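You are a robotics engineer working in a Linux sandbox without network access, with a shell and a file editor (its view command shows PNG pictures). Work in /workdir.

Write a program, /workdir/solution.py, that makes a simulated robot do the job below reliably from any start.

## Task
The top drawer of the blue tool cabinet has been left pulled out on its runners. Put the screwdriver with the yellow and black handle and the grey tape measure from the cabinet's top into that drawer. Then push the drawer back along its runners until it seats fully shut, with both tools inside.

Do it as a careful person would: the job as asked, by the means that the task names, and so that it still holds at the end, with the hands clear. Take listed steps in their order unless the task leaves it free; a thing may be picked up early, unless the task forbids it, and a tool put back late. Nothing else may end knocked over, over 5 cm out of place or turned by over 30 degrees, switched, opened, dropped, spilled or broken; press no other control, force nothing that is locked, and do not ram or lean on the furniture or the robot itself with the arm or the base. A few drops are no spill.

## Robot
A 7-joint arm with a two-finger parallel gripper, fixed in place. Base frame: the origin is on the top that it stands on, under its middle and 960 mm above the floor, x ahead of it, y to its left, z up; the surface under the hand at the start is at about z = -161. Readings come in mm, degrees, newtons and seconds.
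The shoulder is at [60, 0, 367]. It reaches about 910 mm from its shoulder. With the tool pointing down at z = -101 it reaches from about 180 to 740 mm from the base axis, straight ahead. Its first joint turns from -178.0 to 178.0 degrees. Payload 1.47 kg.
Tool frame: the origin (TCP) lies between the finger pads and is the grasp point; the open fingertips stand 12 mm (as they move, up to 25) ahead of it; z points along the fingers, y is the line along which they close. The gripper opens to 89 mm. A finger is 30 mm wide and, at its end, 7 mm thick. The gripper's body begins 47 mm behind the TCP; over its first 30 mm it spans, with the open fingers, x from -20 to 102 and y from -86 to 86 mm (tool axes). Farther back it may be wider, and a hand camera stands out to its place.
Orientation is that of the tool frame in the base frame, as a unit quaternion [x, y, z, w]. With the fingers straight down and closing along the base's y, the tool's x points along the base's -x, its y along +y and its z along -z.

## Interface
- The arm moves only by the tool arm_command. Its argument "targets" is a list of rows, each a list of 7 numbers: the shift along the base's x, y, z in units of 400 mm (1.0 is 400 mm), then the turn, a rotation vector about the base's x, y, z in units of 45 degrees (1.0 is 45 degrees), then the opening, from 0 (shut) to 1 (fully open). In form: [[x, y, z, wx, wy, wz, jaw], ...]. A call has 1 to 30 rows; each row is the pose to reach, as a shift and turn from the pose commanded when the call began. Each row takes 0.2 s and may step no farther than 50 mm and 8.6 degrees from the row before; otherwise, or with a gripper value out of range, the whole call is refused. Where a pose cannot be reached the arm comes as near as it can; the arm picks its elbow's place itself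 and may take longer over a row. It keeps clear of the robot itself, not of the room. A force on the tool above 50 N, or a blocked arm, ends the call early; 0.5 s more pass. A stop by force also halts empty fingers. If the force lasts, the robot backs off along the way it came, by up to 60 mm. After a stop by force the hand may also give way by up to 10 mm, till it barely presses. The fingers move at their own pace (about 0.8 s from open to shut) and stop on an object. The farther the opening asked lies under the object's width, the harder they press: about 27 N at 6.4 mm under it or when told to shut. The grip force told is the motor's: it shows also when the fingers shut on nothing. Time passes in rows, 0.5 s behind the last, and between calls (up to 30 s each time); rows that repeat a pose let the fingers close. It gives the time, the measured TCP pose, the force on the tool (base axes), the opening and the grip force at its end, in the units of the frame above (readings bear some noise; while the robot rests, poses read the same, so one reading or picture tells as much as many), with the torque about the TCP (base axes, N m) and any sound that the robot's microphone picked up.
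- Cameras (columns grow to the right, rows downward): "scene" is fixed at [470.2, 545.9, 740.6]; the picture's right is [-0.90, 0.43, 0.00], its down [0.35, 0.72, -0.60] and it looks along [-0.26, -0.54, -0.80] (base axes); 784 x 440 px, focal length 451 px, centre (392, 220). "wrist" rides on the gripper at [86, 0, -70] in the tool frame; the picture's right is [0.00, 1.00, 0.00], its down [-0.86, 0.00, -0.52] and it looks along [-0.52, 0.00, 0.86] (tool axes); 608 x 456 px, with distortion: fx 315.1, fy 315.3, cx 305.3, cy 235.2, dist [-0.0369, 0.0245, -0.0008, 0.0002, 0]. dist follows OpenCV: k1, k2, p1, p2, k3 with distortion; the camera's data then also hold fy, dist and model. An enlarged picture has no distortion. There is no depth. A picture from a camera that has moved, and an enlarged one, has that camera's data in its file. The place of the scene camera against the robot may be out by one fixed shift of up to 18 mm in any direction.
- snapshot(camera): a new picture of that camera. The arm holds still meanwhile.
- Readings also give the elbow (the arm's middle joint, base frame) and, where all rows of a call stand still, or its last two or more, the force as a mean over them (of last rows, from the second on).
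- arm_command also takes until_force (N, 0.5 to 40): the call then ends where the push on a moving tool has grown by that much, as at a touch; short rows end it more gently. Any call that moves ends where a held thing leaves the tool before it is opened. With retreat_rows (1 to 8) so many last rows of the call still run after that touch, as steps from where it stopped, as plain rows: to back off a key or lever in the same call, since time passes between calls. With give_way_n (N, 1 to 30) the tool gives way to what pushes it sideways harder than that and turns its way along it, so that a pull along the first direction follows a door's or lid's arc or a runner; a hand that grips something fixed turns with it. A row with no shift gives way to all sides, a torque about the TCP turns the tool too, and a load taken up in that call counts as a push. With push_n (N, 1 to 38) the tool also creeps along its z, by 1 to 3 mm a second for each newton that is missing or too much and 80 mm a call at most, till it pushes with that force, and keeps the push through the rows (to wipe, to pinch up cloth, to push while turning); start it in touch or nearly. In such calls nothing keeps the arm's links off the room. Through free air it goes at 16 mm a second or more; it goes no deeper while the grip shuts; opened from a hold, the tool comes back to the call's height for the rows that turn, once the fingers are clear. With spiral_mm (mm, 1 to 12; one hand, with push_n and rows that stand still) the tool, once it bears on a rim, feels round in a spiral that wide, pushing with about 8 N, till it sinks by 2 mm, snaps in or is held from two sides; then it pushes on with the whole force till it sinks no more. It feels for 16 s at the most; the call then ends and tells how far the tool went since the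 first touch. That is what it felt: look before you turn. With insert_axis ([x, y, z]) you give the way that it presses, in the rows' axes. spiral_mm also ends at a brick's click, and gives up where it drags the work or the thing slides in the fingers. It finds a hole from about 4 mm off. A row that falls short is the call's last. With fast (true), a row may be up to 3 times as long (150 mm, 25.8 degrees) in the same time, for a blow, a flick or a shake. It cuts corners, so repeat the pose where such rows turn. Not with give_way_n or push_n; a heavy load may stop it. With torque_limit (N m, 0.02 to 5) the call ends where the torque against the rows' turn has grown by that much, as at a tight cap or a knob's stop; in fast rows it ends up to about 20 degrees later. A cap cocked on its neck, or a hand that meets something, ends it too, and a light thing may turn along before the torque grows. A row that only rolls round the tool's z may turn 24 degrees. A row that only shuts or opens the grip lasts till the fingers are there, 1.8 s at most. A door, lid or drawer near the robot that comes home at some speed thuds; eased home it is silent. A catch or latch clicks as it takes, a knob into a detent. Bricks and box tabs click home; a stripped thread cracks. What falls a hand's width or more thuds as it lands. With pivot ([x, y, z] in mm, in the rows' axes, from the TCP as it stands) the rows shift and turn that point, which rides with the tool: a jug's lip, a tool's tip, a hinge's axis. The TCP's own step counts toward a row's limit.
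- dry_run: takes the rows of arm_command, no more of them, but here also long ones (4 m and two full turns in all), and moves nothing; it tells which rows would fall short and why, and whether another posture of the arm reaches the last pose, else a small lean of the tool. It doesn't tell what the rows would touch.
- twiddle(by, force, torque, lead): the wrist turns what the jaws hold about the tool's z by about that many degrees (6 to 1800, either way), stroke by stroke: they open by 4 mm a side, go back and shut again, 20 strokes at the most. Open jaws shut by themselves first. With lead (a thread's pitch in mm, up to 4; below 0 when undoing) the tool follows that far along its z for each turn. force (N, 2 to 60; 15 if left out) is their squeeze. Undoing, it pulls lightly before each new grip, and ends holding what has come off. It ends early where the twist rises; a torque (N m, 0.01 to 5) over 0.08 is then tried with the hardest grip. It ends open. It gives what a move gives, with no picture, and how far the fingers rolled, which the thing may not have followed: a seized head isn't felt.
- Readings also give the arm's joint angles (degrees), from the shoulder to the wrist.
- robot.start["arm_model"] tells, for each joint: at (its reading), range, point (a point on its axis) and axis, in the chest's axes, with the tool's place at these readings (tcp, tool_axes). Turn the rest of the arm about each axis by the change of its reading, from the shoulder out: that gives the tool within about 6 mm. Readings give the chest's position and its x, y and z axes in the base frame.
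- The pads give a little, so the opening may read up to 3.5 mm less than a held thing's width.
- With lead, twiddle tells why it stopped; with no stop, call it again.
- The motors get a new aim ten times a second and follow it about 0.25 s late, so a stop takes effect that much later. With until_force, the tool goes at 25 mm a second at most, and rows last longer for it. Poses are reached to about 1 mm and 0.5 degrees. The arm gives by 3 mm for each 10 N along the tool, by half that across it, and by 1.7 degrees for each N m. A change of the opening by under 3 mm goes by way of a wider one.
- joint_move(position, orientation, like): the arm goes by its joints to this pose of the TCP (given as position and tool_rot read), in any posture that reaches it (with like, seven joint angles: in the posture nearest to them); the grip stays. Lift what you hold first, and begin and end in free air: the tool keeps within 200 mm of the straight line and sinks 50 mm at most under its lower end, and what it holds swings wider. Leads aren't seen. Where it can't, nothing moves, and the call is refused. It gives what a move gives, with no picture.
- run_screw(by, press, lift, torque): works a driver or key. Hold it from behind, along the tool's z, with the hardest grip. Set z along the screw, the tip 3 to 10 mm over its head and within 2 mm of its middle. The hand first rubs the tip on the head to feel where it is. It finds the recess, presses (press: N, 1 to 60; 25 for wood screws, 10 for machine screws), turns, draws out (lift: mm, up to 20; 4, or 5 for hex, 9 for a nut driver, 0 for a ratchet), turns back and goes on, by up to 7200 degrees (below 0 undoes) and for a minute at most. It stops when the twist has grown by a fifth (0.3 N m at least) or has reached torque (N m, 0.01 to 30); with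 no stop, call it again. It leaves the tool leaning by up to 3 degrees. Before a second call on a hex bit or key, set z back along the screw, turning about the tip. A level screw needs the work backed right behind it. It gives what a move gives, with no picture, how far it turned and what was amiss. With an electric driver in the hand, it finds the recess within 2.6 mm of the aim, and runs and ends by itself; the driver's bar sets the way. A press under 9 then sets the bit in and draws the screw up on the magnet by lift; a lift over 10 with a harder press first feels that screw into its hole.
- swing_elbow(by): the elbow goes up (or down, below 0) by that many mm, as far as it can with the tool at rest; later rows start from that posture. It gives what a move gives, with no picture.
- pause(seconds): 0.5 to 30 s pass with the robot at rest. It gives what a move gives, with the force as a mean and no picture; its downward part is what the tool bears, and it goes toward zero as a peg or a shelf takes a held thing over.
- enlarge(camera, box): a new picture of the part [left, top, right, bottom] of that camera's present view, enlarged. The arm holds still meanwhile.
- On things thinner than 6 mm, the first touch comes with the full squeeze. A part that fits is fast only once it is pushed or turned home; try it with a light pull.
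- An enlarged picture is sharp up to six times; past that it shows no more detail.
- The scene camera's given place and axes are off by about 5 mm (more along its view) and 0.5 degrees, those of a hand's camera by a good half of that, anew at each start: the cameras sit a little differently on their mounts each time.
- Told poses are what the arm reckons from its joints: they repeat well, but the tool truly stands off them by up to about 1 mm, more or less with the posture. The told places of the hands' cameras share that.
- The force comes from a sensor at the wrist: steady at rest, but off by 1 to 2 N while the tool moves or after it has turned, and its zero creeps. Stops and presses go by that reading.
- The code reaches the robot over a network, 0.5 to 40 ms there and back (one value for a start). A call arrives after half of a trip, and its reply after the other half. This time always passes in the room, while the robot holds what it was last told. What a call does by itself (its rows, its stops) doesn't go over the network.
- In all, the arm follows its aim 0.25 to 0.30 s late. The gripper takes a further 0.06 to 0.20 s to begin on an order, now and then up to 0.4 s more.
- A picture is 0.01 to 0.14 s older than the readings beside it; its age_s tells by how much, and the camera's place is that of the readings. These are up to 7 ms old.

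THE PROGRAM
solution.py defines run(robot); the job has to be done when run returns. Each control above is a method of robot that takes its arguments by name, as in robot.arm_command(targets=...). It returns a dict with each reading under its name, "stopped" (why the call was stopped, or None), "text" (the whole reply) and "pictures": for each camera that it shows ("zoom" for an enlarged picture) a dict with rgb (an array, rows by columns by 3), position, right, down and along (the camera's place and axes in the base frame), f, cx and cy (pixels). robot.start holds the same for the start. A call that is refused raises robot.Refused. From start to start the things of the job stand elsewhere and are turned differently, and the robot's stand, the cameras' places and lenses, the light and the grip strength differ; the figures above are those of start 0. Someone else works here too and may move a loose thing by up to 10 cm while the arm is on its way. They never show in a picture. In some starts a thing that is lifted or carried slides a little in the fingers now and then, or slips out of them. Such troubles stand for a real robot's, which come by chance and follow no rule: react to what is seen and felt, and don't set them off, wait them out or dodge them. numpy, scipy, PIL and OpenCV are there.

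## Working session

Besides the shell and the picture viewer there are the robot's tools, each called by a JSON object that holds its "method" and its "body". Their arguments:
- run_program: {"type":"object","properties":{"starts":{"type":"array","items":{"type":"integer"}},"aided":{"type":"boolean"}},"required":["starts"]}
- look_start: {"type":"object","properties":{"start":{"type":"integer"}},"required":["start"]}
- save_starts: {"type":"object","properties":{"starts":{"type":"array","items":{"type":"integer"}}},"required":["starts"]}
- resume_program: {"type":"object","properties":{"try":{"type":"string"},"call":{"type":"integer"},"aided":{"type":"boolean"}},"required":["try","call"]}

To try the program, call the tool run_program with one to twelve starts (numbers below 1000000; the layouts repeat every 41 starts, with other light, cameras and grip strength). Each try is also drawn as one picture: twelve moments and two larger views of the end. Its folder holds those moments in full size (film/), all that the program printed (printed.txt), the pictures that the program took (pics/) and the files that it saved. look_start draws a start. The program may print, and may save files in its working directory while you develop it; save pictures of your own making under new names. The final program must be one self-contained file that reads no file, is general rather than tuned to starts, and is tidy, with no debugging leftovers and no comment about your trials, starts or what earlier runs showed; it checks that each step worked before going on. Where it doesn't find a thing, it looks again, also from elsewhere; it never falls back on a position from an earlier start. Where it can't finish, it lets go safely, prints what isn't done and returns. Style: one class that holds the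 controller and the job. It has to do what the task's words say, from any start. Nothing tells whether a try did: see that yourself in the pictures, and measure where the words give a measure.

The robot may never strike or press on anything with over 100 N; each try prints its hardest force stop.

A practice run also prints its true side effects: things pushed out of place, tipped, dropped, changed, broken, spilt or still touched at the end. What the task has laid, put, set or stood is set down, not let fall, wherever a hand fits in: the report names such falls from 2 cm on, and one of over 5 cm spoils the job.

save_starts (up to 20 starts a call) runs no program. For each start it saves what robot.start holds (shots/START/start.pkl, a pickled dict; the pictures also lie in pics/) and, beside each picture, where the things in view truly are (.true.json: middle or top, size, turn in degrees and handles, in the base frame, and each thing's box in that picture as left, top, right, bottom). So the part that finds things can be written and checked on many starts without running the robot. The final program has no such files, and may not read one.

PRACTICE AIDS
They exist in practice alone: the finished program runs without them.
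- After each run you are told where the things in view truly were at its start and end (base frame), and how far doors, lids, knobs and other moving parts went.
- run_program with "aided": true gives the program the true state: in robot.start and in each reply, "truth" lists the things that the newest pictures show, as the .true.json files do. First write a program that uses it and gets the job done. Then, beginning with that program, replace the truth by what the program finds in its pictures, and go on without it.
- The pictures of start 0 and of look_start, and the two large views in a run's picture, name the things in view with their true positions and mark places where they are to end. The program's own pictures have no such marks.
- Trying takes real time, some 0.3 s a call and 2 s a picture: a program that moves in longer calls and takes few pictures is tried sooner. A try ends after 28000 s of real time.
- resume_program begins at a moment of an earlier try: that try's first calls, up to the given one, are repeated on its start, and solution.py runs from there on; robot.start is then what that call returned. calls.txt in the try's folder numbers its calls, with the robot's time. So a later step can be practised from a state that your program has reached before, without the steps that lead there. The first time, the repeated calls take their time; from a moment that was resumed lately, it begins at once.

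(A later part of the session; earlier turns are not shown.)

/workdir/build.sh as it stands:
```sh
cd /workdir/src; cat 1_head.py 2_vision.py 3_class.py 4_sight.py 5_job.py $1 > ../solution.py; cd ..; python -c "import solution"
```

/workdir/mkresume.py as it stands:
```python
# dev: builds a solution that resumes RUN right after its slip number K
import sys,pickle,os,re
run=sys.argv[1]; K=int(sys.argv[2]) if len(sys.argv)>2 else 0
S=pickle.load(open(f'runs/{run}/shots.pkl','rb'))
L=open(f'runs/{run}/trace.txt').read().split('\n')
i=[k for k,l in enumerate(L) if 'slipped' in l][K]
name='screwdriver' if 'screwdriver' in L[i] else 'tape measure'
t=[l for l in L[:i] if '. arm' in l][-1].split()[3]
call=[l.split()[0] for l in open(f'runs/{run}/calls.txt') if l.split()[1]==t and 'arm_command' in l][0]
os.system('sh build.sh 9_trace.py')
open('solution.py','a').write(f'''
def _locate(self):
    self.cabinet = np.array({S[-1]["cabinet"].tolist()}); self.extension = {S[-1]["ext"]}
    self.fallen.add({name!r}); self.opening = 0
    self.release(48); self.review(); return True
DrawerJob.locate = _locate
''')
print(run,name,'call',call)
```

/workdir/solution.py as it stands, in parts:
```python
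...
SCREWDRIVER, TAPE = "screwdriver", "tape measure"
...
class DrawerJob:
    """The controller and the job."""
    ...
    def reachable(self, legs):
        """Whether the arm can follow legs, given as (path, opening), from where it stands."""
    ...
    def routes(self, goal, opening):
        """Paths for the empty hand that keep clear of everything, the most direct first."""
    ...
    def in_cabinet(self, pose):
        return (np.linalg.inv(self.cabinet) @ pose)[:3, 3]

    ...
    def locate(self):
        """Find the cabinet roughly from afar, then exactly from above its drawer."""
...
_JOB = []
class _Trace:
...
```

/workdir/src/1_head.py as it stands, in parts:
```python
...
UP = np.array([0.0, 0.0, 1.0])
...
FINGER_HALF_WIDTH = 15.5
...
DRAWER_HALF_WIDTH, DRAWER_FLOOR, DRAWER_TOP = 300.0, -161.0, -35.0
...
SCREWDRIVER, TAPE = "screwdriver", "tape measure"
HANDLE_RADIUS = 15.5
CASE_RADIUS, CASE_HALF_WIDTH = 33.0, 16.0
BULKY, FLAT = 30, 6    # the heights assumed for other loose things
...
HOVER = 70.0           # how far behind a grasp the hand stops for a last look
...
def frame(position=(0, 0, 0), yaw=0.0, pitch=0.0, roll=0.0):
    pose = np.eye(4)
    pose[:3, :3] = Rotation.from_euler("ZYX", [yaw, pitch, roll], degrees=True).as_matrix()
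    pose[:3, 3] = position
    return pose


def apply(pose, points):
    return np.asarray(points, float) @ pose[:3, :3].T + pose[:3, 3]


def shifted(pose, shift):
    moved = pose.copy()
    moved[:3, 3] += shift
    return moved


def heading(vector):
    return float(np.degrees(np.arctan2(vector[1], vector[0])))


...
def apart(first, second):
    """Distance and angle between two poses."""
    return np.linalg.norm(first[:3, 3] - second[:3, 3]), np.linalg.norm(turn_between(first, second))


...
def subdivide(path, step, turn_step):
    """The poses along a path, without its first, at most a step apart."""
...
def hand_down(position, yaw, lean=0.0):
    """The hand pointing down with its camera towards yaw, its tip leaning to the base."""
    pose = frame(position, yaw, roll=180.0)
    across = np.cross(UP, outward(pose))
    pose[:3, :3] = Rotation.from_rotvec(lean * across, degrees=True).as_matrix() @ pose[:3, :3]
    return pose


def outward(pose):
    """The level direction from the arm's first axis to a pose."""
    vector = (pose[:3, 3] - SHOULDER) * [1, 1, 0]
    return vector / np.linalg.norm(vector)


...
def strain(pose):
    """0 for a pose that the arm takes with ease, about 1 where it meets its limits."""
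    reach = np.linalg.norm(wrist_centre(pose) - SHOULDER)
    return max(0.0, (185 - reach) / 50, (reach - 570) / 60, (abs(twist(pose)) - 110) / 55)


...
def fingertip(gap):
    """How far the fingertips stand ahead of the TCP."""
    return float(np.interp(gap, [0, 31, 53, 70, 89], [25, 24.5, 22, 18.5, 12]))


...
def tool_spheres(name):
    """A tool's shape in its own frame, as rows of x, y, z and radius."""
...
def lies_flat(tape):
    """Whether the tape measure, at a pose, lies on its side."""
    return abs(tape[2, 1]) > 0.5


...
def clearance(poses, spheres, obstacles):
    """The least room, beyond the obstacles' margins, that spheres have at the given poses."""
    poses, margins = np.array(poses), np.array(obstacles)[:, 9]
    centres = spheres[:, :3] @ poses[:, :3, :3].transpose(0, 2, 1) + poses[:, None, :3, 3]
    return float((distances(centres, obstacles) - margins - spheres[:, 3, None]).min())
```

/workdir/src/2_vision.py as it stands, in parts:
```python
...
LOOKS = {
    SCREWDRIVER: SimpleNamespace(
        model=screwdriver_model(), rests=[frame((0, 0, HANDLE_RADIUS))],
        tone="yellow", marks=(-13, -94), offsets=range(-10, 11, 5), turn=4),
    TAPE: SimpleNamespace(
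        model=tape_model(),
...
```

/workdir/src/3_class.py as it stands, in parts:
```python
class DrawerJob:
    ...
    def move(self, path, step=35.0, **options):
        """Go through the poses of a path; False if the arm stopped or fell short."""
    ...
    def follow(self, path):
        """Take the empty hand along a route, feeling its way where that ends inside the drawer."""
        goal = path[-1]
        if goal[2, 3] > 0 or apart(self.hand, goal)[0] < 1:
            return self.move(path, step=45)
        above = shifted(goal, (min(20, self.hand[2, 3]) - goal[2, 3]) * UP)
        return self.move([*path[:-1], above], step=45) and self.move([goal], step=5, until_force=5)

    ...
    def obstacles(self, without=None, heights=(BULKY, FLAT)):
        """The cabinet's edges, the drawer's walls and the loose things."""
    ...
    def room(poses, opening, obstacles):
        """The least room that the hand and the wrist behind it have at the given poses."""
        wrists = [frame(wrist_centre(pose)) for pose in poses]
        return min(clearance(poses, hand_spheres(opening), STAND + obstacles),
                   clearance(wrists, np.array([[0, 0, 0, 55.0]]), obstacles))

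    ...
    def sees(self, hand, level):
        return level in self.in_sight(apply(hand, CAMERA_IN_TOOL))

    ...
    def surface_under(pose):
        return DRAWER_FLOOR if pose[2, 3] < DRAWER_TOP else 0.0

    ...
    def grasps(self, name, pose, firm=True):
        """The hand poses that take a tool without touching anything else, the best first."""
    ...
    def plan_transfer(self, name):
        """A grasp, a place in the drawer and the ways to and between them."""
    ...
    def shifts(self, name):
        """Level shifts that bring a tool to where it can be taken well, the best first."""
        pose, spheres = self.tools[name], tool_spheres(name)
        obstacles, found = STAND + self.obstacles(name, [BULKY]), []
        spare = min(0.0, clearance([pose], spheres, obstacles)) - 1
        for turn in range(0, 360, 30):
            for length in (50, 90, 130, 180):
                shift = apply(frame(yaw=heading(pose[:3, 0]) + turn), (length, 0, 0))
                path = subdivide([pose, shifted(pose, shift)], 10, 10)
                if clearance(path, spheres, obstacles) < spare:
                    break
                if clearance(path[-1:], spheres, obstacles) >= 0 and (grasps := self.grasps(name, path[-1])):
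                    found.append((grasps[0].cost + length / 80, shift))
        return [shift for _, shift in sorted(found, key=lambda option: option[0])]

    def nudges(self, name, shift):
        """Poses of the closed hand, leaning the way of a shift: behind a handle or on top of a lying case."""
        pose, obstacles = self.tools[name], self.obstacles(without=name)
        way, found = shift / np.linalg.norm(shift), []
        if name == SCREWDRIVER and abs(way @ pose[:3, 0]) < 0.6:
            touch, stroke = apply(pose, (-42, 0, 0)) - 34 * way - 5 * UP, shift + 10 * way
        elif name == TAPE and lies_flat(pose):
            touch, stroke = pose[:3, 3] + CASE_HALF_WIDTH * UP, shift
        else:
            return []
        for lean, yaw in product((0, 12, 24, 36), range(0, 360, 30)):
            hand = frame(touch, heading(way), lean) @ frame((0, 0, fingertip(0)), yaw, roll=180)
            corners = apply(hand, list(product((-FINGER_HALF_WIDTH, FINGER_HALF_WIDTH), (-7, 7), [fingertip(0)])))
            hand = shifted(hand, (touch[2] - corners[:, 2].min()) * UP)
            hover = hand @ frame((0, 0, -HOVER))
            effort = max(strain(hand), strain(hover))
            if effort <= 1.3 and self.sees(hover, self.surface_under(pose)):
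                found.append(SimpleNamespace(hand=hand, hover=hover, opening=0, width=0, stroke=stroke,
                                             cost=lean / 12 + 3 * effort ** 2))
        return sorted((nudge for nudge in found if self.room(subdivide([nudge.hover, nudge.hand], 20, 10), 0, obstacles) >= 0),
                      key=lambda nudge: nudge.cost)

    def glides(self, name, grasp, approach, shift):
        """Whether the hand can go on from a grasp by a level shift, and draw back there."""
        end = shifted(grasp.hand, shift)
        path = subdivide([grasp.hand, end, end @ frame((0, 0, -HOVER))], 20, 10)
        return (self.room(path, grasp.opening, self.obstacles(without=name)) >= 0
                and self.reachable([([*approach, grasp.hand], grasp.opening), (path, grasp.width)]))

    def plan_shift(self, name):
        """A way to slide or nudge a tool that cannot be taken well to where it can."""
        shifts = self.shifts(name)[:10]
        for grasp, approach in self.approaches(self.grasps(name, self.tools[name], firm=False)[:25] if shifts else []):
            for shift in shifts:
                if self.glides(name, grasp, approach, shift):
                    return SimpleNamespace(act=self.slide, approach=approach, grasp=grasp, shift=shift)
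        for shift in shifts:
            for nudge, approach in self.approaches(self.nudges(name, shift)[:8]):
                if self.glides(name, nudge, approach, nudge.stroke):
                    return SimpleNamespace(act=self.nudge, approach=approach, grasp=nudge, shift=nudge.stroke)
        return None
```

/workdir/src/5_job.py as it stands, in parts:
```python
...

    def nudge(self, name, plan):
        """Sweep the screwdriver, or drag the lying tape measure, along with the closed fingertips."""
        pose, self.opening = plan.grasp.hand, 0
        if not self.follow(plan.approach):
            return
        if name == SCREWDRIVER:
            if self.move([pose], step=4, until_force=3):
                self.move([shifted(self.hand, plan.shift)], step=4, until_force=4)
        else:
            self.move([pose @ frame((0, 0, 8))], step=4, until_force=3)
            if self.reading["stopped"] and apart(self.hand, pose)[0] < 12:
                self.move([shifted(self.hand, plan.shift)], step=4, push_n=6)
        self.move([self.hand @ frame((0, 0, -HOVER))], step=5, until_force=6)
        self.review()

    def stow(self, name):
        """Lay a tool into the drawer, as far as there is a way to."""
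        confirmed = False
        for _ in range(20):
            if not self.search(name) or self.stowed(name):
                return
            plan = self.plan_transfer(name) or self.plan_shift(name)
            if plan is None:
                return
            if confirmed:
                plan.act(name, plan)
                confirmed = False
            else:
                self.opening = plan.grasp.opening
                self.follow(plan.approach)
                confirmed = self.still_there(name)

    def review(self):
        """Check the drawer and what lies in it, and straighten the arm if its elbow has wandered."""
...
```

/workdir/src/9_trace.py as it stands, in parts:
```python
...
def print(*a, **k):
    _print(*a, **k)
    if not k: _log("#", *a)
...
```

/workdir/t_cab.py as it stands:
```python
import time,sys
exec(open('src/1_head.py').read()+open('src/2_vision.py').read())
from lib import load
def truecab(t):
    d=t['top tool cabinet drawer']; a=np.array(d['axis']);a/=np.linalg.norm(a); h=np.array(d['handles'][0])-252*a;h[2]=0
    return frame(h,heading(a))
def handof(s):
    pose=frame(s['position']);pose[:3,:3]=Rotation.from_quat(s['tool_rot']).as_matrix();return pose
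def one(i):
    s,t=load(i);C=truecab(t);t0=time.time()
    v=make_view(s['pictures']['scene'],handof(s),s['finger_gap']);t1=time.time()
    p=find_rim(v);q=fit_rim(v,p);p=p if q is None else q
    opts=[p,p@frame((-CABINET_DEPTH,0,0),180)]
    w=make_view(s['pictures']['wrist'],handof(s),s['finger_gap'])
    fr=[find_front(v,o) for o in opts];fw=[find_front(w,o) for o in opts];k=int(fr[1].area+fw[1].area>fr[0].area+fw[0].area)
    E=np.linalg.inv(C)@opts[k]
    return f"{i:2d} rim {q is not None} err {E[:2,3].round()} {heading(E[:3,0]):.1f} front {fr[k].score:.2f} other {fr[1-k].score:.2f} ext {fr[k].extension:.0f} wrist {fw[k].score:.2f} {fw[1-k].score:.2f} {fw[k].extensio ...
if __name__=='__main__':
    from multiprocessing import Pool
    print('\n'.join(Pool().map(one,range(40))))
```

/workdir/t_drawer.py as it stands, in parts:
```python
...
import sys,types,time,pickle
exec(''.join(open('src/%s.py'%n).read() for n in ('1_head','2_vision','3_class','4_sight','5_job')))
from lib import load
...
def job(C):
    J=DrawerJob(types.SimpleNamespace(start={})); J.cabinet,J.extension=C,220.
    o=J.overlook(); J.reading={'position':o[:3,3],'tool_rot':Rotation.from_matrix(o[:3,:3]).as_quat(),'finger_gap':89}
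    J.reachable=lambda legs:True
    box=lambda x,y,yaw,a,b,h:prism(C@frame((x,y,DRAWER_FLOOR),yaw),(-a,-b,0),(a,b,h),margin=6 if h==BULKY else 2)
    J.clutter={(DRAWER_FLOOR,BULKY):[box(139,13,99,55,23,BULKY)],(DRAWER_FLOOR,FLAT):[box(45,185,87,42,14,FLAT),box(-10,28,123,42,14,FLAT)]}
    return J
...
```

```bash
cd /workdir; export OMP_NUM_THREADS=1; cat > /tmp/t2.py <<'E'
import sys; sys.path.insert(0,'/workdir')
from t_drawer import *
import time
for x,y,yaw in ((20,-150,90),(20,-150,-70),(35,-150,110),(5,130,90),(165,-150,90),(165,170,-80),(150,-150,110),(180,-150,90)):
    J=job(CABS[3]); name=SCREWDRIVER
    pose=J.cabinet@frame((x,y,DRAWER_FLOOR),yaw)@LOOKS[name].rests[0]@frame((42,0,0)); J.tools[name]=pose
    t=time.time(); sh=J.shifts(name); t=time.time()-t
    R=J.cabinet[:3,:3].T
    print(x,y,yaw,'firm',len(J.grasps(name,pose)),'weak',len(J.grasps(name,pose,False)),'shifts %.1fs'%t,[((R@s)[:2].round().astype(int).tolist(),len(n:=J.nudges(name,s)),sum(J.glides(name,k,[k.hover],k.stroke) for k in n)) for s in sh[:5]])
E
python /tmp/t2.py
```

```text
20 -150 90 firm 0 weak 0 shifts 4.7s [([78, 45], 0, 0), ([78, -45], 0, 0), ([50, 0], 0, 0), ([65, 113], 0, 0), ([113, -65], 0, 0)]
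20 -150 -70 firm 0 weak 0 shifts 3.1s [([85, 31], 0, 0), ([58, 69], 0, 0), ([47, 17], 0, 0), ([84, 100], 0, 0), ([32, 38], 0, 0)]
35 -150 110 firm 0 weak 0 shifts 4.9s [([47, 17], 6, 0), ([49, -9], 8, 0), ([58, 69], 0, 0), ([69, -58], 0, 0), ([85, 31], 6, 0)]
5 130 90 firm 0 weak 0 shifts 3.1s [([90, 0], 0, 0), ([78, -45], 0, 0)]
165 -150 90 firm 0 weak 0 shifts 0.2s []
165 170 -80 firm 0 weak 0 shifts 0.3s []
150 -150 110 firm 0 weak 32 shifts 3.3s [([-47, -17], 5, 0), ([-49, 9], 0, 0), ([-38, 32], 0, 0), ([-32, -38], 5, 0), ([-69, 58], 0, 0)]
180 -150 90 firm 0 weak 0 shifts 0.0s []
```

```bash
cd /workdir; export OMP_NUM_THREADS=1; cat > /tmp/t2.py <<'E'
import sys; sys.path.insert(0,'/workdir')
from t_drawer import *
rng=np.random.default_rng(2); name=SCREWDRIVER
for x in (25,35,45,55,70,135,150):
    res=''
    while len(res)<8:
        J=job(CABS[rng.integers(40)])
        pose=J.cabinet@frame((x,rng.choice([-1,1])*rng.uniform(110,200),DRAWER_FLOOR),rng.choice([-90,90])+rng.uniform(-25,25))@LOOKS[name].rests[0]@frame((42,0,0))
        if strain(hand_down(pose[:3,3],heading(outward(pose))))>.5: continue
        if clearance([pose],tool_spheres(name),J.obstacles(heights=[BULKY]))<-6: continue
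        J.tools[name]=pose
        res+='T' if J.plan_transfer(name) else p.act.__name__[0] if (p:=J.plan_shift(name)) else 'g' if J.grasps(name,pose) else '-'
    print(x,''.join(sorted(res)),flush=True)
E
time timeout 560 python /tmp/t2.py
```

```text
25 -------s
35 -------s
45 -gnsssss
55 TTnnnsss
70 TTTTTTTT
135 TTTTTTTT
150 ------Ts
real	2m47.198s
user	2m46.845s
sys	0m0.140s
```

```bash
cd /workdir; python - <<'E'
def sub(f,a,b):
    s=open(f).read(); assert s.count(a)==1,(f,a,s.count(a)); open(f,'w').write(s.replace(a,b))
def cut(f,a,b,new):
    s=open(f).read(); i=s.index(a); j=s.index(b,i) if b else len(s); open(f,'w').write(s[:i]+new+s[j:])
H,V,C,S,J=('src/%s.py'%n for n in ('1_head','2_vision','3_class','4_sight','5_job'))
sub(C,'for length in (50, 90, 130, 180):','for length in (25, 50, 90, 130, 180):')
cut(C,'    def nudges(','    def glides(','''    def nudges(self, name, shift):
        """Poses of the closed hand on top of a tool, leaning the way of a shift, each with its stroke."""
        pose, obstacles = self.tools[name], self.obstacles(without=name)
        way, found = shift / np.linalg.norm(shift), []
        if name == SCREWDRIVER:
            # The handle rolls, and a longer stroke across it would run off it.
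            touch = apply(pose, (-55, 0, 0)) + HANDLE_RADIUS * UP - 6 * way
            stroke = shift * 26 / max(26, np.linalg.norm(np.cross(shift, pose[:3, 0])))
        elif lies_flat(pose):
            touch, stroke = pose[:3, 3] + CASE_HALF_WIDTH * UP, shift
        else:
            return []
        tip = list(product((-FINGER_HALF_WIDTH, FINGER_HALF_WIDTH), (-7, 7), [fingertip(0)]))
        for lean, yaw in product((0, 12, 24, 36), (0, 90, 180, 270)):
            hand = frame(yaw=heading(way), pitch=lean) @ frame(yaw=yaw, roll=180)
            corners = apply(hand, tip)
            hand = shifted(hand, touch - corners[corners[:, 2] < corners[:, 2].min() + 1].mean(axis=0))
            hover = hand @ frame((0, 0, -HOVER))
            effort = max(strain(hand), strain(hover))
            if (effort <= 1.3 and self.sees(hover, self.surface_under(pose))
                    and self.room([hand, *subdivide([hand, hover], 20, 10)], 0, obstacles) >= 0):
                found.append(SimpleNamespace(hand=hand, hover=hover, opening=0, width=0, stroke=stroke,
                                             cost=lean / 12 + 3 * effort ** 2))
        return sorted(found, key=lambda nudge: nudge.cost)

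''')
sub(C,'self.nudges(name, shift)[:8]','self.nudges(name, shift)')
cut(J,'    def nudge(','    def stow(','''    def nudge(self, name, plan):
        """Press lightly on the tool with the closed fingertips and draw it along."""
        pose, self.opening = plan.grasp.hand, 0
        if not self.follow(plan.approach):
            return
        self.move([pose @ frame((0, 0, 8))], step=4, until_force=3)
        if self.reading["stopped"] and apart(self.hand, pose)[0] < 12:
            self.move([shifted(self.hand, plan.shift)], step=4, push_n=5)
        else:
            print(f"The {name} is not under the fingertips; looking again.")
        self.move([self.hand @ frame((0, 0, -HOVER))], step=10)
        self.review()

''')
E
sh build.sh 9_trace.py; export OMP_NUM_THREADS=1; sed -i 's/(25,35,45,55,70,135,150)/(15,25,35,45,55,150,170)/; s/len(res)<8/len(res)<6/' /tmp/t2.py; time timeout 560 python /tmp/t2.py
```

```text
15 ------
25 nnnnns
35 nnnsss
45 nnssss
55 TTnsss
150 nnnnss
170 ----ss
real	3m17.885s
user	3m17.648s
sys	0m0.048s
```

```bash
cd /workdir; python mkresume.py 010_start55; cat >> solution.py <<'E'
_base = DrawerJob.locate
def _locate2(J):
    _base(J); C = J.cabinet
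    p = J.tools[SCREWDRIVER]; y = J.in_cabinet(p @ frame((-35, 0, 0)))[1]
    for yaw in (90, 270):
        first, last = (C @ frame((x, y, DRAWER_FLOOR + 10), 0, lean) @ frame((0, 0, 25), yaw, roll=180) for x, lean in ((140, 0), (55, 18)))
        hover = shifted(first, 70 * UP)
        room = J.room(subdivide([hover, first, last, last @ frame((0, 0, -70))], 10, 5), 0, J.obstacles(SCREWDRIVER))
        print("room", room)
        path = next(J.routes(hover, 0), None)
        if room > -2 and path and J.reachable([([*path, first, last], 0)]):
            J.opening = 0; J.follow(path)
            if J.move([first], step=4, until_force=3): J.move([last], step=3, until_force=4)
            J.move([J.hand @ frame((0, 0, -70))], step=5, until_force=6); break
    J.review(); J.fallen.add(SCREWDRIVER)
    print("pushed to", J.in_cabinet(J.tools[SCREWDRIVER] @ frame((-42, 0, 0))).round(), round(heading(J.tools[SCREWDRIVER][:3, 0]) - heading(C[:3, 0])), "tape", J.in_cabinet(J.tools[TAPE]).round())
    return True
DrawerJob.locate = _locate2
E
```

```text
010_start55 tape measure call 43
```

{"method": "resume_program", "body": {"try": "010_start55", "call": 43}}

```text
start 55: the program ran to its end; ended at 231 s after 79 calls; force stops 0; side effects: tape measure was dropped, not set down; tape measure was let fall 20 cm into its place; picture: runs/019_start55/film.png
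truly, at the start (base frame, mm): cross screwdriver middle [315.0, -58.0, 15.0], turned 28.0 degrees; top tool cabinet drawer middle [200.0, -349.0, -119.0], slid to 220.0 (shut 0.0, open 375.0); tape measure middle [223.0, 135.0, 33.0], turned -106.0 degrees; hex key set middle [214.0, -389.0, -147.0], turned 9.0 degrees
truly, at the end (base frame, mm): top tool cabinet drawer middle [200.0, -129.0, -119.0], slid to -0.0 (shut 0.0, open 375.0)
truly, parts that move: top tool cabinet drawer slides from 0 (shut) to 375 (open) mm: 220 at the start, -0 to 220 on the way, -0 at the end
room 0.9655584113858708
pushed to [  94. -123. -146.] 90 tape [  82.   70. -145.]
Both tools are in the drawer and it is shut.
```

```bash
cd /workdir; cut -c1-130 runs/019_start55/trace.txt | sed -E 's/\[-?[0-9]+(, -?[0-9]+){6}\]//' | head -120
```

```text
   . arm 1 69.8 [359.9, -310.3, 81.4] F [0.4, 0.2, 0.4] gap 47.5   heard: thud
   . arm 10 72.4 [359.9, -309.9, 131.2] F [-0.3, -0.2, 0.2] gap 47.5  
   . arm 1 73.1 [360.3, -309.9, 131.4] F [-0.3, -0.1, 0.0] gap 47.5  
   . arm 12 76.1 [194.1, -377.6, 300.3] F [-0.3, -0.1, -0.2] gap 47.5  
   . arm 1 77.5 [194.2, -377.9, 300.6] F [-0.3, 0.1, 0.1] gap 88.8  
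   . snapshot 0
       screw -161 0.83 [  28. -356. -146.] -3
       tape  -161 0.69 [ 265. -335. -145.] 115
# room 0.9655584113858708
   . arm 18 83.1 [-7.8, -391.4, 19.9] F [-0.3, 0.0, -0.1] gap 0.0  
   . arm 16 86.9 [-7.2, -390.9, -56.5] F [0.1, -0.2, 0.2] gap 0.0  
   . arm 18 91.0 [-7.4, -391.9, -125.3] F [-0.1, 0.1, -0.2] gap 0.0  
   . arm 22 96.0 [-7.4, -325.6, -127.1] F [0.1, 0.1, -0.4] gap 0.0  
   . arm 4 97.3 [-6.8, -314.4, -127.2] F [-0.3, -0.1, 0.2] gap 0.0  
   . arm 14 100.7 [-7.5, -336.0, -61.0] F [-0.1, 0.2, 0.1] gap 0.0  
   . arm 19 105.1 [195.0, -377.5, 300.5] F [-0.5, 0.3, -0.2] gap 0.0  
   . arm 1 106.8 [195.0, -377.2, 300.6] F [-0.4, 0.4, 0.1] gap 88.8  
   . snapshot 1
       screw -161 0.73 [ 113. -347. -146.] 0
       tape  -161 0.67 [ 265. -335. -145.] 115
# pushed to [  94. -123. -146.] 90 tape [  82.   70. -145.]
     plan plan_transfer screwdriver 0.5s ('cost 1.8', 'put', array([ 102., -139., -131.]))
   . arm 17 112.8 [70.8, -355.3, 19.3] F [-0.9, 0.3, 0.0] gap 58.7  
   . arm 17 116.8 [72.0, -355.3, -61.4] F [0.2, 0.0, -0.1] gap 58.7  
   . snapshot 2
       screw -161 0.54 [ 116. -342. -146.] 1
       tape  -161 0.53 [ 270. -329. -145.] 117
     plan plan_transfer screwdriver 0.5s ('cost 1.9', 'put', array([ 117., -203., -129.]))
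   . arm 22 123.2 [61.0, -352.2, 99.9] F [0.8, -0.6, 0.3] gap 58.7  
   . arm 14 126.5 [55.4, -351.7, -61.5] F [0.8, -0.6, 0.3] gap 58.7  
   . arm 1 127.3 [56.7, -352.1, -60.8] F [0.2, -0.2, 0.2] gap 58.7  
   . arm 14 130.7 [69.5, -344.0, -128.5] F [-0.2, 0.0, -0.1] gap 58.7  
   . snapshot 3
       between screwdriver 0.49 [1.8 2. ]
   . arm 1 132.0 [69.6, -344.0, -128.4] F [-0.1, -0.1, 0.1] gap 34.0  
   . arm 10 134.5 [70.0, -344.0, -80.4] F [-0.4, 0.5, -0.8] gap 34.0  
   . arm 9 136.9 [-8.0, -368.7, -79.8] F [-0.3, 0.0, -1.0] gap 34.0  
   . arm 6 138.8 [-8.1, -368.2, -108.5] F [0.4, -0.3, -1.0] gap 34.0  
   . arm 13 141.2 [-8.8, -368.2, -127.5] F [0.2, 0.1, 0.4] gap 34.0  stopped in row 9: the force 
   . arm 1 142.4 [-7.8, -368.3, -127.6] F [0.2, 0.3, 0.3] gap 46.9  
   . arm 10 144.9 [-8.5, -368.2, -77.6] F [-0.2, -0.3, -0.1] gap 46.9  
   . arm 7 146.9 [-8.0, -367.3, 90.4] F [0.4, 0.0, -0.5] gap 46.9  
   . snapshot 4
       screw -161 0.87 [  36. -394. -146.] -21
   . arm 13 150.8 [194.7, -378.6, 299.4] F [-0.3, -0.2, 0.3] gap 46.9  
   . arm 1 152.0 [194.7, -378.6, 299.3] F [-0.3, 0.0, -0.1] gap 88.8  
   . joi 0 154.3 [194.8, -378.0, 299.8] F [-0.2, -0.1, 0.0] gap 88.8  
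   . snapshot 5
       screw -161 0.59 [  28. -395. -146.] -20
       tape  -161 0.67 [ 265. -335. -145.] 117
     plan plan_transfer tape measure 1.1s ('cost 6.6', 'put', array([ 103.,  180., -136.]))
   . arm 7 158.8 [273.2, -332.8, 20.4] F [0.5, 0.1, 0.1] gap 88.8  
   . arm 18 162.9 [272.9, -333.7, -67.0] F [-0.2, -0.2, -0.1] gap 88.8  
   . snapshot 6
       tape  -161 0.73 [ 265. -330. -145.] 120
     plan plan_transfer tape measure 1.1s ('cost 5.7', 'put', array([ 100.,  159., -133.]))
   . arm 22 169.8 [255.0, -345.7, 16.3] F [0.2, -0.4, 0.5] gap 88.8  
   . arm 2 170.8 [253.7, -346.8, -66.6] F [0.3, -0.2, 0.0] gap 88.8  
   . arm 1 171.6 [253.8, -345.3, -65.5] F [-0.1, 0.0, 0.2] gap 88.8  
   . arm 14 174.9 [262.8, -332.6, -132.5] F [0.1, 0.2, 0.0] gap 88.8  
   . snapshot 7
       between tape measure 0.57 [2.2 5. ]
   . arm 1 177.0 [262.8, -332.6, -132.3] F [0.2, -0.2, 0.5] gap 73.9  
   . arm 14 180.3 [263.5, -332.7, 75.4] F [-0.2, 0.0, -2.5] gap 72.3  
   . arm 16 184.1 [353.1, -353.9, 76.2] F [-0.2, 0.0, -3.0] gap 71.9  
   . arm 22 189.1 [353.7, -354.1, -33.4] F [0.3, 0.3, -2.5] gap 71.9  
   . arm 16 192.8 [354.4, -354.2, -112.2] F [-0.4, -0.2, -2.7] gap 71.9  
   . arm 14 195.1 [353.8, -353.9, -127.7] F [0.1, 0.1, -2.9] gap 71.9  stopped in row 9: the force o
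   . arm 1 196.2 [353.8, -353.8, -127.3] F [0.1, 0.1, 0.2] gap 87.5  
   . arm 10 198.8 [354.4, -353.8, -77.3] F [-0.1, 0.1, -0.4] gap 87.5  
   . arm 7 200.7 [353.8, -353.6, 89.9] F [0.2, -0.3, -0.5] gap 87.5  
   . snapshot 8
       screw -161 0.32 [  23. -392. -146.] -19
       tape  -161 0.80 [ 353. -362. -145.] 20
   . arm 7 203.8 [194.2, -377.9, 300.6] F [-0.2, 0.2, -0.4] gap 87.5  
   . arm 1 204.5 [194.5, -378.0, 300.6] F [-0.1, 0.0, 0.0] gap 87.5  
   . snapshot 9
       screw -161 0.67 [  29. -396. -146.] -20
       tape  -161 0.84 [ 354. -364. -145.] 18
   . arm 7 207.5 [193.2, -547.6, 83.9] F [-0.3, -0.1, 0.3] gap 0.0  
   . arm 22 212.5 [193.9, -546.8, -26.5] F [0.1, 0.3, -0.4] gap 0.0  
   . arm 4 213.9 [194.0, -547.1, -45.5] F [-0.1, -0.5, 0.1] gap 0.0  
   . arm 22 218.8 [193.3, -440.6, -43.8] F [-1.3, -4.9, 1.1] gap 0.0  
   . arm 22 223.9 [195.3, -327.9, -45.7] F [-0.9, -5.1, 4.7] gap 0.0  
   . arm 21 227.4 [195.9, -300.1, -48.1] F [-0.1, -0.2, -0.4] gap 0.0  stopped in row 15: the force 
   . arm 3 228.6 [195.4, -335.0, -48.5] F [-0.2, 0.1, -0.1] gap 0.0  
   . arm 7 230.6 [195.5, -334.8, 170.2] F [-0.1, -0.1, -0.3] gap 0.0  
# Both tools are in the drawer and it is shut.
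cabinet [ 195.4 -252.7] -90.4 220.00000000000006
```

View /workdir/runs/019_start55/film.png

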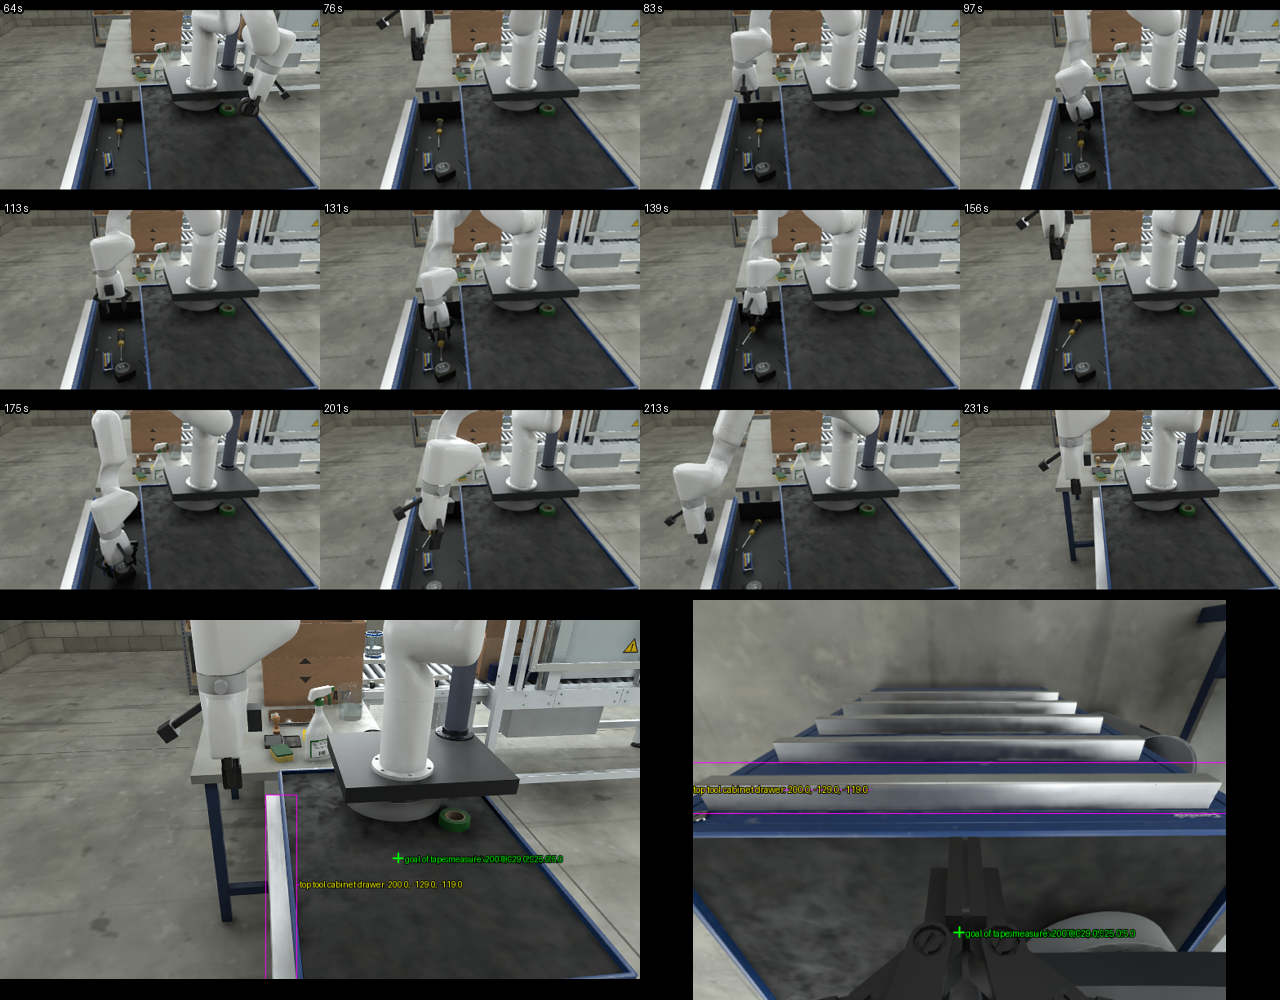

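```bash
cd /workdir; python mkresume.py 010_start55; cp solution.py /tmp/relay.py; cat >> solution.py <<'E'
def run(robot):
    J = DrawerJob(_Trace(robot)); _JOB[:] = [J]
    print(robot.start["time"], robot.start["position"], robot.start["finger_gap"])
    J.locate(); print(J.in_cabinet(J.tools[TAPE]).round())
E
cat >> /tmp/relay.py <<'E'
def run(robot):
    J = DrawerJob(_Trace(robot)); _JOB[:] = [J]
    print(robot.start["time"], robot.start["position"], robot.start["finger_gap"])
    J.locate(); print(J.in_cabinet(J.tools[TAPE]).round())
    J.stow(TAPE); J.review(); print(J.in_cabinet(J.tools[TAPE]).round(), J.fallen)
E
```

```text
010_start55 tape measure call 43
```

{"method": "resume_program", "body": {"try": "010_start55", "call": 43}}

```text
start 55: the program ran to its end; ended at 78 s after 7 calls; force stops 0; side effects: tape measure was dropped, not set down; tape measure was let fall 15 cm into its place; picture: runs/020_start55/film.png
truly, at the start (base frame, mm): cross screwdriver middle [315.0, -58.0, 15.0], turned 28.0 degrees; top tool cabinet drawer middle [200.0, -349.0, -119.0], slid to 220.0 (shut 0.0, open 375.0); tape measure middle [223.0, 135.0, 33.0], turned -106.0 degrees; hex key set middle [214.0, -389.0, -147.0], turned 9.0 degrees
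truly, at the end (base frame, mm): cross screwdriver middle [34.0, -353.0, -146.0], turned 0.0 degrees; top tool cabinet drawer middle [200.0, -349.0, -119.0], slid to 220.3 (shut 0.0, open 375.0); tape measure middle [386.0, -284.0, -142.0], turned -176.0 degrees; hex key set middle [214.0, -390.0, -147.0], turned 9.0 degrees
truly, parts that move: top tool cabinet drawer slides from 0 (shut) to 375 (open) mm: 220 at the start, 220 to 220.3 on the way, 220.3 at the end
68.7 [369.6, -287.3, 80.7] 0.0
[  30.  191. -145.]
```

```bash
cd /workdir; cp /tmp/relay.py solution.py
```

```text
(no output)
```

{"method": "resume_program", "body": {"try": "010_start55", "call": 43}}

```text
start 55: the program ran to its end; ended at 191 s after 68 calls; force stops 0; side effects: none; picture: runs/021_start55/film.png
truly, at the start (base frame, mm): cross screwdriver middle [315.0, -58.0, 15.0], turned 28.0 degrees; top tool cabinet drawer middle [200.0, -349.0, -119.0], slid to 220.0 (shut 0.0, open 375.0); tape measure middle [223.0, 135.0, 33.0], turned -106.0 degrees; hex key set middle [214.0, -389.0, -147.0], turned 9.0 degrees
truly, at the end (base frame, mm): cross screwdriver middle [34.0, -353.0, -146.0], turned 0.0 degrees; top tool cabinet drawer middle [200.0, -349.0, -119.0], slid to 220.0 (shut 0.0, open 375.0); tape measure middle [294.0, -329.0, -145.0], turned -21.0 degrees; hex key set middle [214.0, -389.0, -147.0], turned 9.0 degrees
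truly, parts that move: top tool cabinet drawer slides from 0 (shut) to 375 (open) mm: 220 at the start, 220 to 220 on the way, 220 at the end
68.7 [359.9, -310.1, 81.3] 32.0
[ 105.  150. -145.]
The tape measure slipped out of the fingers; looking for it.
The tape measure is not between the fingers; looking again.
[  77.   95. -145.] set()
```

```bash
cd /workdir && ls && sh build.sh 9_trace.py && wc -l solution.py src/*.py && cat src/1_head.py
```

```text
base.py
build.sh
cabs.pkl
dev_plan.py
dump.py
feat.py
feat2.py
grid.py
lib.py
mkresume.py
mont.py
pics
rec.pkl
runs
shots
shots.py
side.py
solution.py
src
src_010
start0
t_cab.py
t_carry.py
t_clut.py
t_drawer.py
t_over.py
t_rec.py
t_replay.py
t_rim.py
t_show.py
t_tools.py
tab.py
tr.sh
v
  1254 solution.py
   218 src/1_head.py
   312 src/2_vision.py
   355 src/3_class.py
   105 src/4_sight.py
   209 src/5_job.py
    55 src/9_trace.py
  2508 total
"""Put the screwdriver and the tape measure into the open top drawer and shut it.

Lengths are in mm, angles in degrees, poses are 4 x 4 matrices in the base frame.
The cabinet's frame has its origin in the middle of the top's front edge, x pointing
the way the drawer opens, y along the front and z up.
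"""
from itertools import islice, product
from types import SimpleNamespace

import cv2
import numpy as np
from scipy.spatial.transform import Rotation

UP = np.array([0.0, 0.0, 1.0])

# The robot and its stand.
SHOULDER = np.array([60.0, 0.0, 367.0])
FULL_GAP = 89.0
FINGER_HALF_WIDTH = 15.5
CAMERA_IN_TOOL = np.array([86.0, 0.0, -70.0])
PLATE_LOW, PLATE_HIGH = np.array([-150.0, -130.0, 70.0]), np.array([130.0, 220.0, 100.0])
PEDESTAL_RADIUS = 108.0

# The cabinet and its top drawer.
CABINET_DEPTH, CABINET_HALF_WIDTH = 464.0, 345.0
RIM_WIDTH, RIM_HEIGHT = 9.0, 6.0
DRAWER_HALF_WIDTH, DRAWER_FLOOR, DRAWER_TOP = 300.0, -161.0, -35.0
FRONT_THICKNESS, FULL_EXTENSION = 15.0, 375.0
PULL_DEPTH, PULL_LEVEL = 34.0, -48.0

# The tools. The screwdriver's x runs from the collar to the tip; the tape measure's
# x points to its mouth and its y along the axis of the reel.
SCREWDRIVER, TAPE = "screwdriver", "tape measure"
HANDLE_RADIUS = 15.5
CASE_RADIUS, CASE_HALF_WIDTH = 33.0, 16.0

BULKY, FLAT = 30, 6    # the heights assumed for other loose things
SURE, FAINT = 0.4, 0.2  # shares of a model that must fit: to believe it, and to look closer
CELL = 4.0             # the grain of the maps of the top and of the drawer's floor
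HOVER = 70.0           # how far behind a grasp the hand stops for a last look
LIFT = 48.0            # how high a tool is carried over a surface
SEATING_FORCE = 18.0   # N, against the drawer's stop


def frame(position=(0, 0, 0), yaw=0.0, pitch=0.0, roll=0.0):
    pose = np.eye(4)
    pose[:3, :3] = Rotation.from_euler("ZYX", [yaw, pitch, roll], degrees=True).as_matrix()
    pose[:3, 3] = position
    return pose


def apply(pose, points):
    return np.asarray(points, float) @ pose[:3, :3].T + pose[:3, 3]


def shifted(pose, shift):
    moved = pose.copy()
    moved[:3, 3] += shift
    return moved


def heading(vector):
    return float(np.degrees(np.arctan2(vector[1], vector[0])))


def wrap(angle):
    return (angle + 180.0) % 360.0 - 180.0


def turn_between(first, second):
    return Rotation.from_matrix(second[:3, :3] @ first[:3, :3].T).as_rotvec(degrees=True)


def apart(first, second):
    """Distance and angle between two poses."""
    return np.linalg.norm(first[:3, 3] - second[:3, 3]), np.linalg.norm(turn_between(first, second))


def blend(first, second, share):
    pose = shifted(first, share * (second[:3, 3] - first[:3, 3]))
    turn = Rotation.from_rotvec(share * turn_between(first, second), degrees=True)
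    pose[:3, :3] = turn.as_matrix() @ first[:3, :3]
    return pose


def subdivide(path, step, turn_step):
    """The poses along a path, without its first, at most a step apart."""
    poses = []
    for first, second in zip(path, path[1:]):
        distance, angle = apart(first, second)
        count = int(max(1, np.ceil(max(distance / step, angle / turn_step))))
        poses += [blend(first, second, k / count) for k in range(1, count + 1)]
    return poses


def hand_down(position, yaw, lean=0.0):
    """The hand pointing down with its camera towards yaw, its tip leaning to the base."""
    pose = frame(position, yaw, roll=180.0)
    across = np.cross(UP, outward(pose))
    pose[:3, :3] = Rotation.from_rotvec(lean * across, degrees=True).as_matrix() @ pose[:3, :3]
    return pose


def outward(pose):
    """The level direction from the arm's first axis to a pose."""
    vector = (pose[:3, 3] - SHOULDER) * [1, 1, 0]
    return vector / np.linalg.norm(vector)


def twist(pose):
    """The hand's turn from having its camera outward: about the last joint's angle."""
    return wrap(heading(pose[:3, 0]) - heading(outward(pose)))


def wrist_centre(pose):
    flange = pose[:3, 3] - 247.0 * pose[:3, 2]
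    inward = (SHOULDER - flange) * [1, 1, 0]
    inward -= (inward @ pose[:3, 2]) * pose[:3, 2]
    return flange + 76.0 * inward / np.linalg.norm(inward)


def strain(pose):
    """0 for a pose that the arm takes with ease, about 1 where it meets its limits."""
    reach = np.linalg.norm(wrist_centre(pose) - SHOULDER)
    return max(0.0, (185 - reach) / 50, (reach - 570) / 60, (abs(twist(pose)) - 110) / 55)


def arc(first, second):
    """A path round the arm's first axis that never winds the last joint past its end."""
    ends = []
    for pose in (first, second):
        radius = np.hypot(*(pose[:2, 3] - SHOULDER[:2]))
        ends.append(np.array([heading(outward(pose)), radius, pose[2, 3], twist(pose)]))
    leans = [frame(yaw=-end[0]) @ pose @ frame(yaw=end[3]) for pose, end in zip((first, second), ends)]
    change = ends[1] - ends[0]
    count = int(max(abs(change[0]) / 15, abs(change[3]) / 30)) + 1
    path = []
    for share in np.linspace(0, 1, count + 1):
        azimuth, radius, level, turn = ends[0] + share * change
        pose = frame(yaw=azimuth) @ blend(*leans, share) @ frame(yaw=-turn)
        pose[:3, 3] = apply(frame((*SHOULDER[:2], 0), azimuth), (radius, 0, level))
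        path.append(pose)
    return path


def fingertip(gap):
    """How far the fingertips stand ahead of the TCP."""
    return float(np.interp(gap, [0, 31, 53, 70, 89], [25, 24.5, 22, 18.5, 12]))


def hand_spheres(gap):
    """The hand's shape in the tool frame, as rows of x, y, z and radius."""
    tip, inner = fingertip(gap), gap / 2
    knuckle = np.array([np.interp(gap, [0, 31, 53, 89], values)
                        for values in ([45, 59, 68, 79], [-40, -48, -55, -69])])
    joint = np.array([inner + 7, tip - 45])
    rows = [(92, 0, -82, 19), (68, 0, -103, 10), (48, 0, -117, 10), (0, 0, -170, 48), (0, 0, -235, 52)]
    for side in (-1, 1):
        for x in (-12, 0, 12):
            rows += [(x, side * (inner + 3.5), tip - 3.5, 3.5)]
            rows += [(x * 0.75, side * (inner + 6.5), tip - back, 6.5) for back in (13, 23, 34)]
        for x in (-7, 7):
            rows += [(x, side * y, z, 9) for y, z in np.linspace(joint, knuckle, 3)]
        rows += [(0, side * y, z, 9) for y, z in np.linspace(knuckle, (45, -88), 3)]
        rows += [(-44, side * 7, z, 14) for z in (-91, -109)]
    for y in (-34, -11, 11, 34):
        rows += [(x * spread, y, z, 19) for x in (-1, 1)
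                 for z, spread in ((-64, 4), (-86, 8), (-110, 12), (-134, 17))]
    return np.array(rows, float)


def tool_spheres(name):
    """A tool's shape in its own frame, as rows of x, y, z and radius."""
    if name == SCREWDRIVER:
        return np.array([(x, 0, 0, HANDLE_RADIUS) for x in np.linspace(-88, -14, 7)]
                        + [(x, 0, 0, 4) for x in np.linspace(6, 98, 9)])
    angles = np.radians(np.arange(0, 360, 45))
    return np.array([(17 * np.cos(a), 0, 17 * np.sin(a), CASE_HALF_WIDTH) for a in angles]
                    + [(x, y, -25, 8) for x in (-22, 29) for y in (-6, 6)])


def lies_flat(tape):
    """Whether the tape measure, at a pose, lies on its side."""
    return abs(tape[2, 1]) > 0.5


def prism(pose, low, high, radius=0.0, margin=8.0):
    """An upright obstacle: a box in the level frame `pose`, its outline grown by a radius."""
    low, high = np.array(low, float), np.array(high, float)
    return [*apply(pose, (low + high) / 2), *pose[:2, 0], *np.abs(high - low) / 2, radius, margin]


STAND = [
    prism(np.eye(4), PLATE_LOW, PLATE_HIGH),
    prism(np.eye(4), (0, 0, 0), (0, 0, 70), PEDESTAL_RADIUS, margin=4),
    prism(np.eye(4), (60, 0, 100), (60, 0, 420), 62),
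    prism(np.eye(4), (-110, 180, 100), (-110, 180, 1200), 42),
]


def distances(points, obstacles):
    """How far each point lies outside each obstacle."""
    table = np.array(obstacles)
    x, y, z = np.moveaxis(points[..., None, :] - table[:, :3], -1, 0)
    along = np.abs(x * table[:, 3] + y * table[:, 4]) - table[:, 5]
    across = np.abs(y * table[:, 3] - x * table[:, 4]) - table[:, 6]

    def outside(u, v):
        return np.hypot(np.maximum(u, 0), np.maximum(v, 0)) + np.minimum(np.maximum(u, v), 0)

    return outside(outside(along, across) - table[:, 8], np.abs(z) - table[:, 7])


def clearance(poses, spheres, obstacles):
    """The least room, beyond the obstacles' margins, that spheres have at the given poses."""
    poses, margins = np.array(poses), np.array(obstacles)[:, 9]
    centres = spheres[:, :3] @ poses[:, :3, :3].transpose(0, 2, 1) + poses[:, None, :3, 3]
    return float((distances(centres, obstacles) - margins - spheres[:, 3, None]).min())
```

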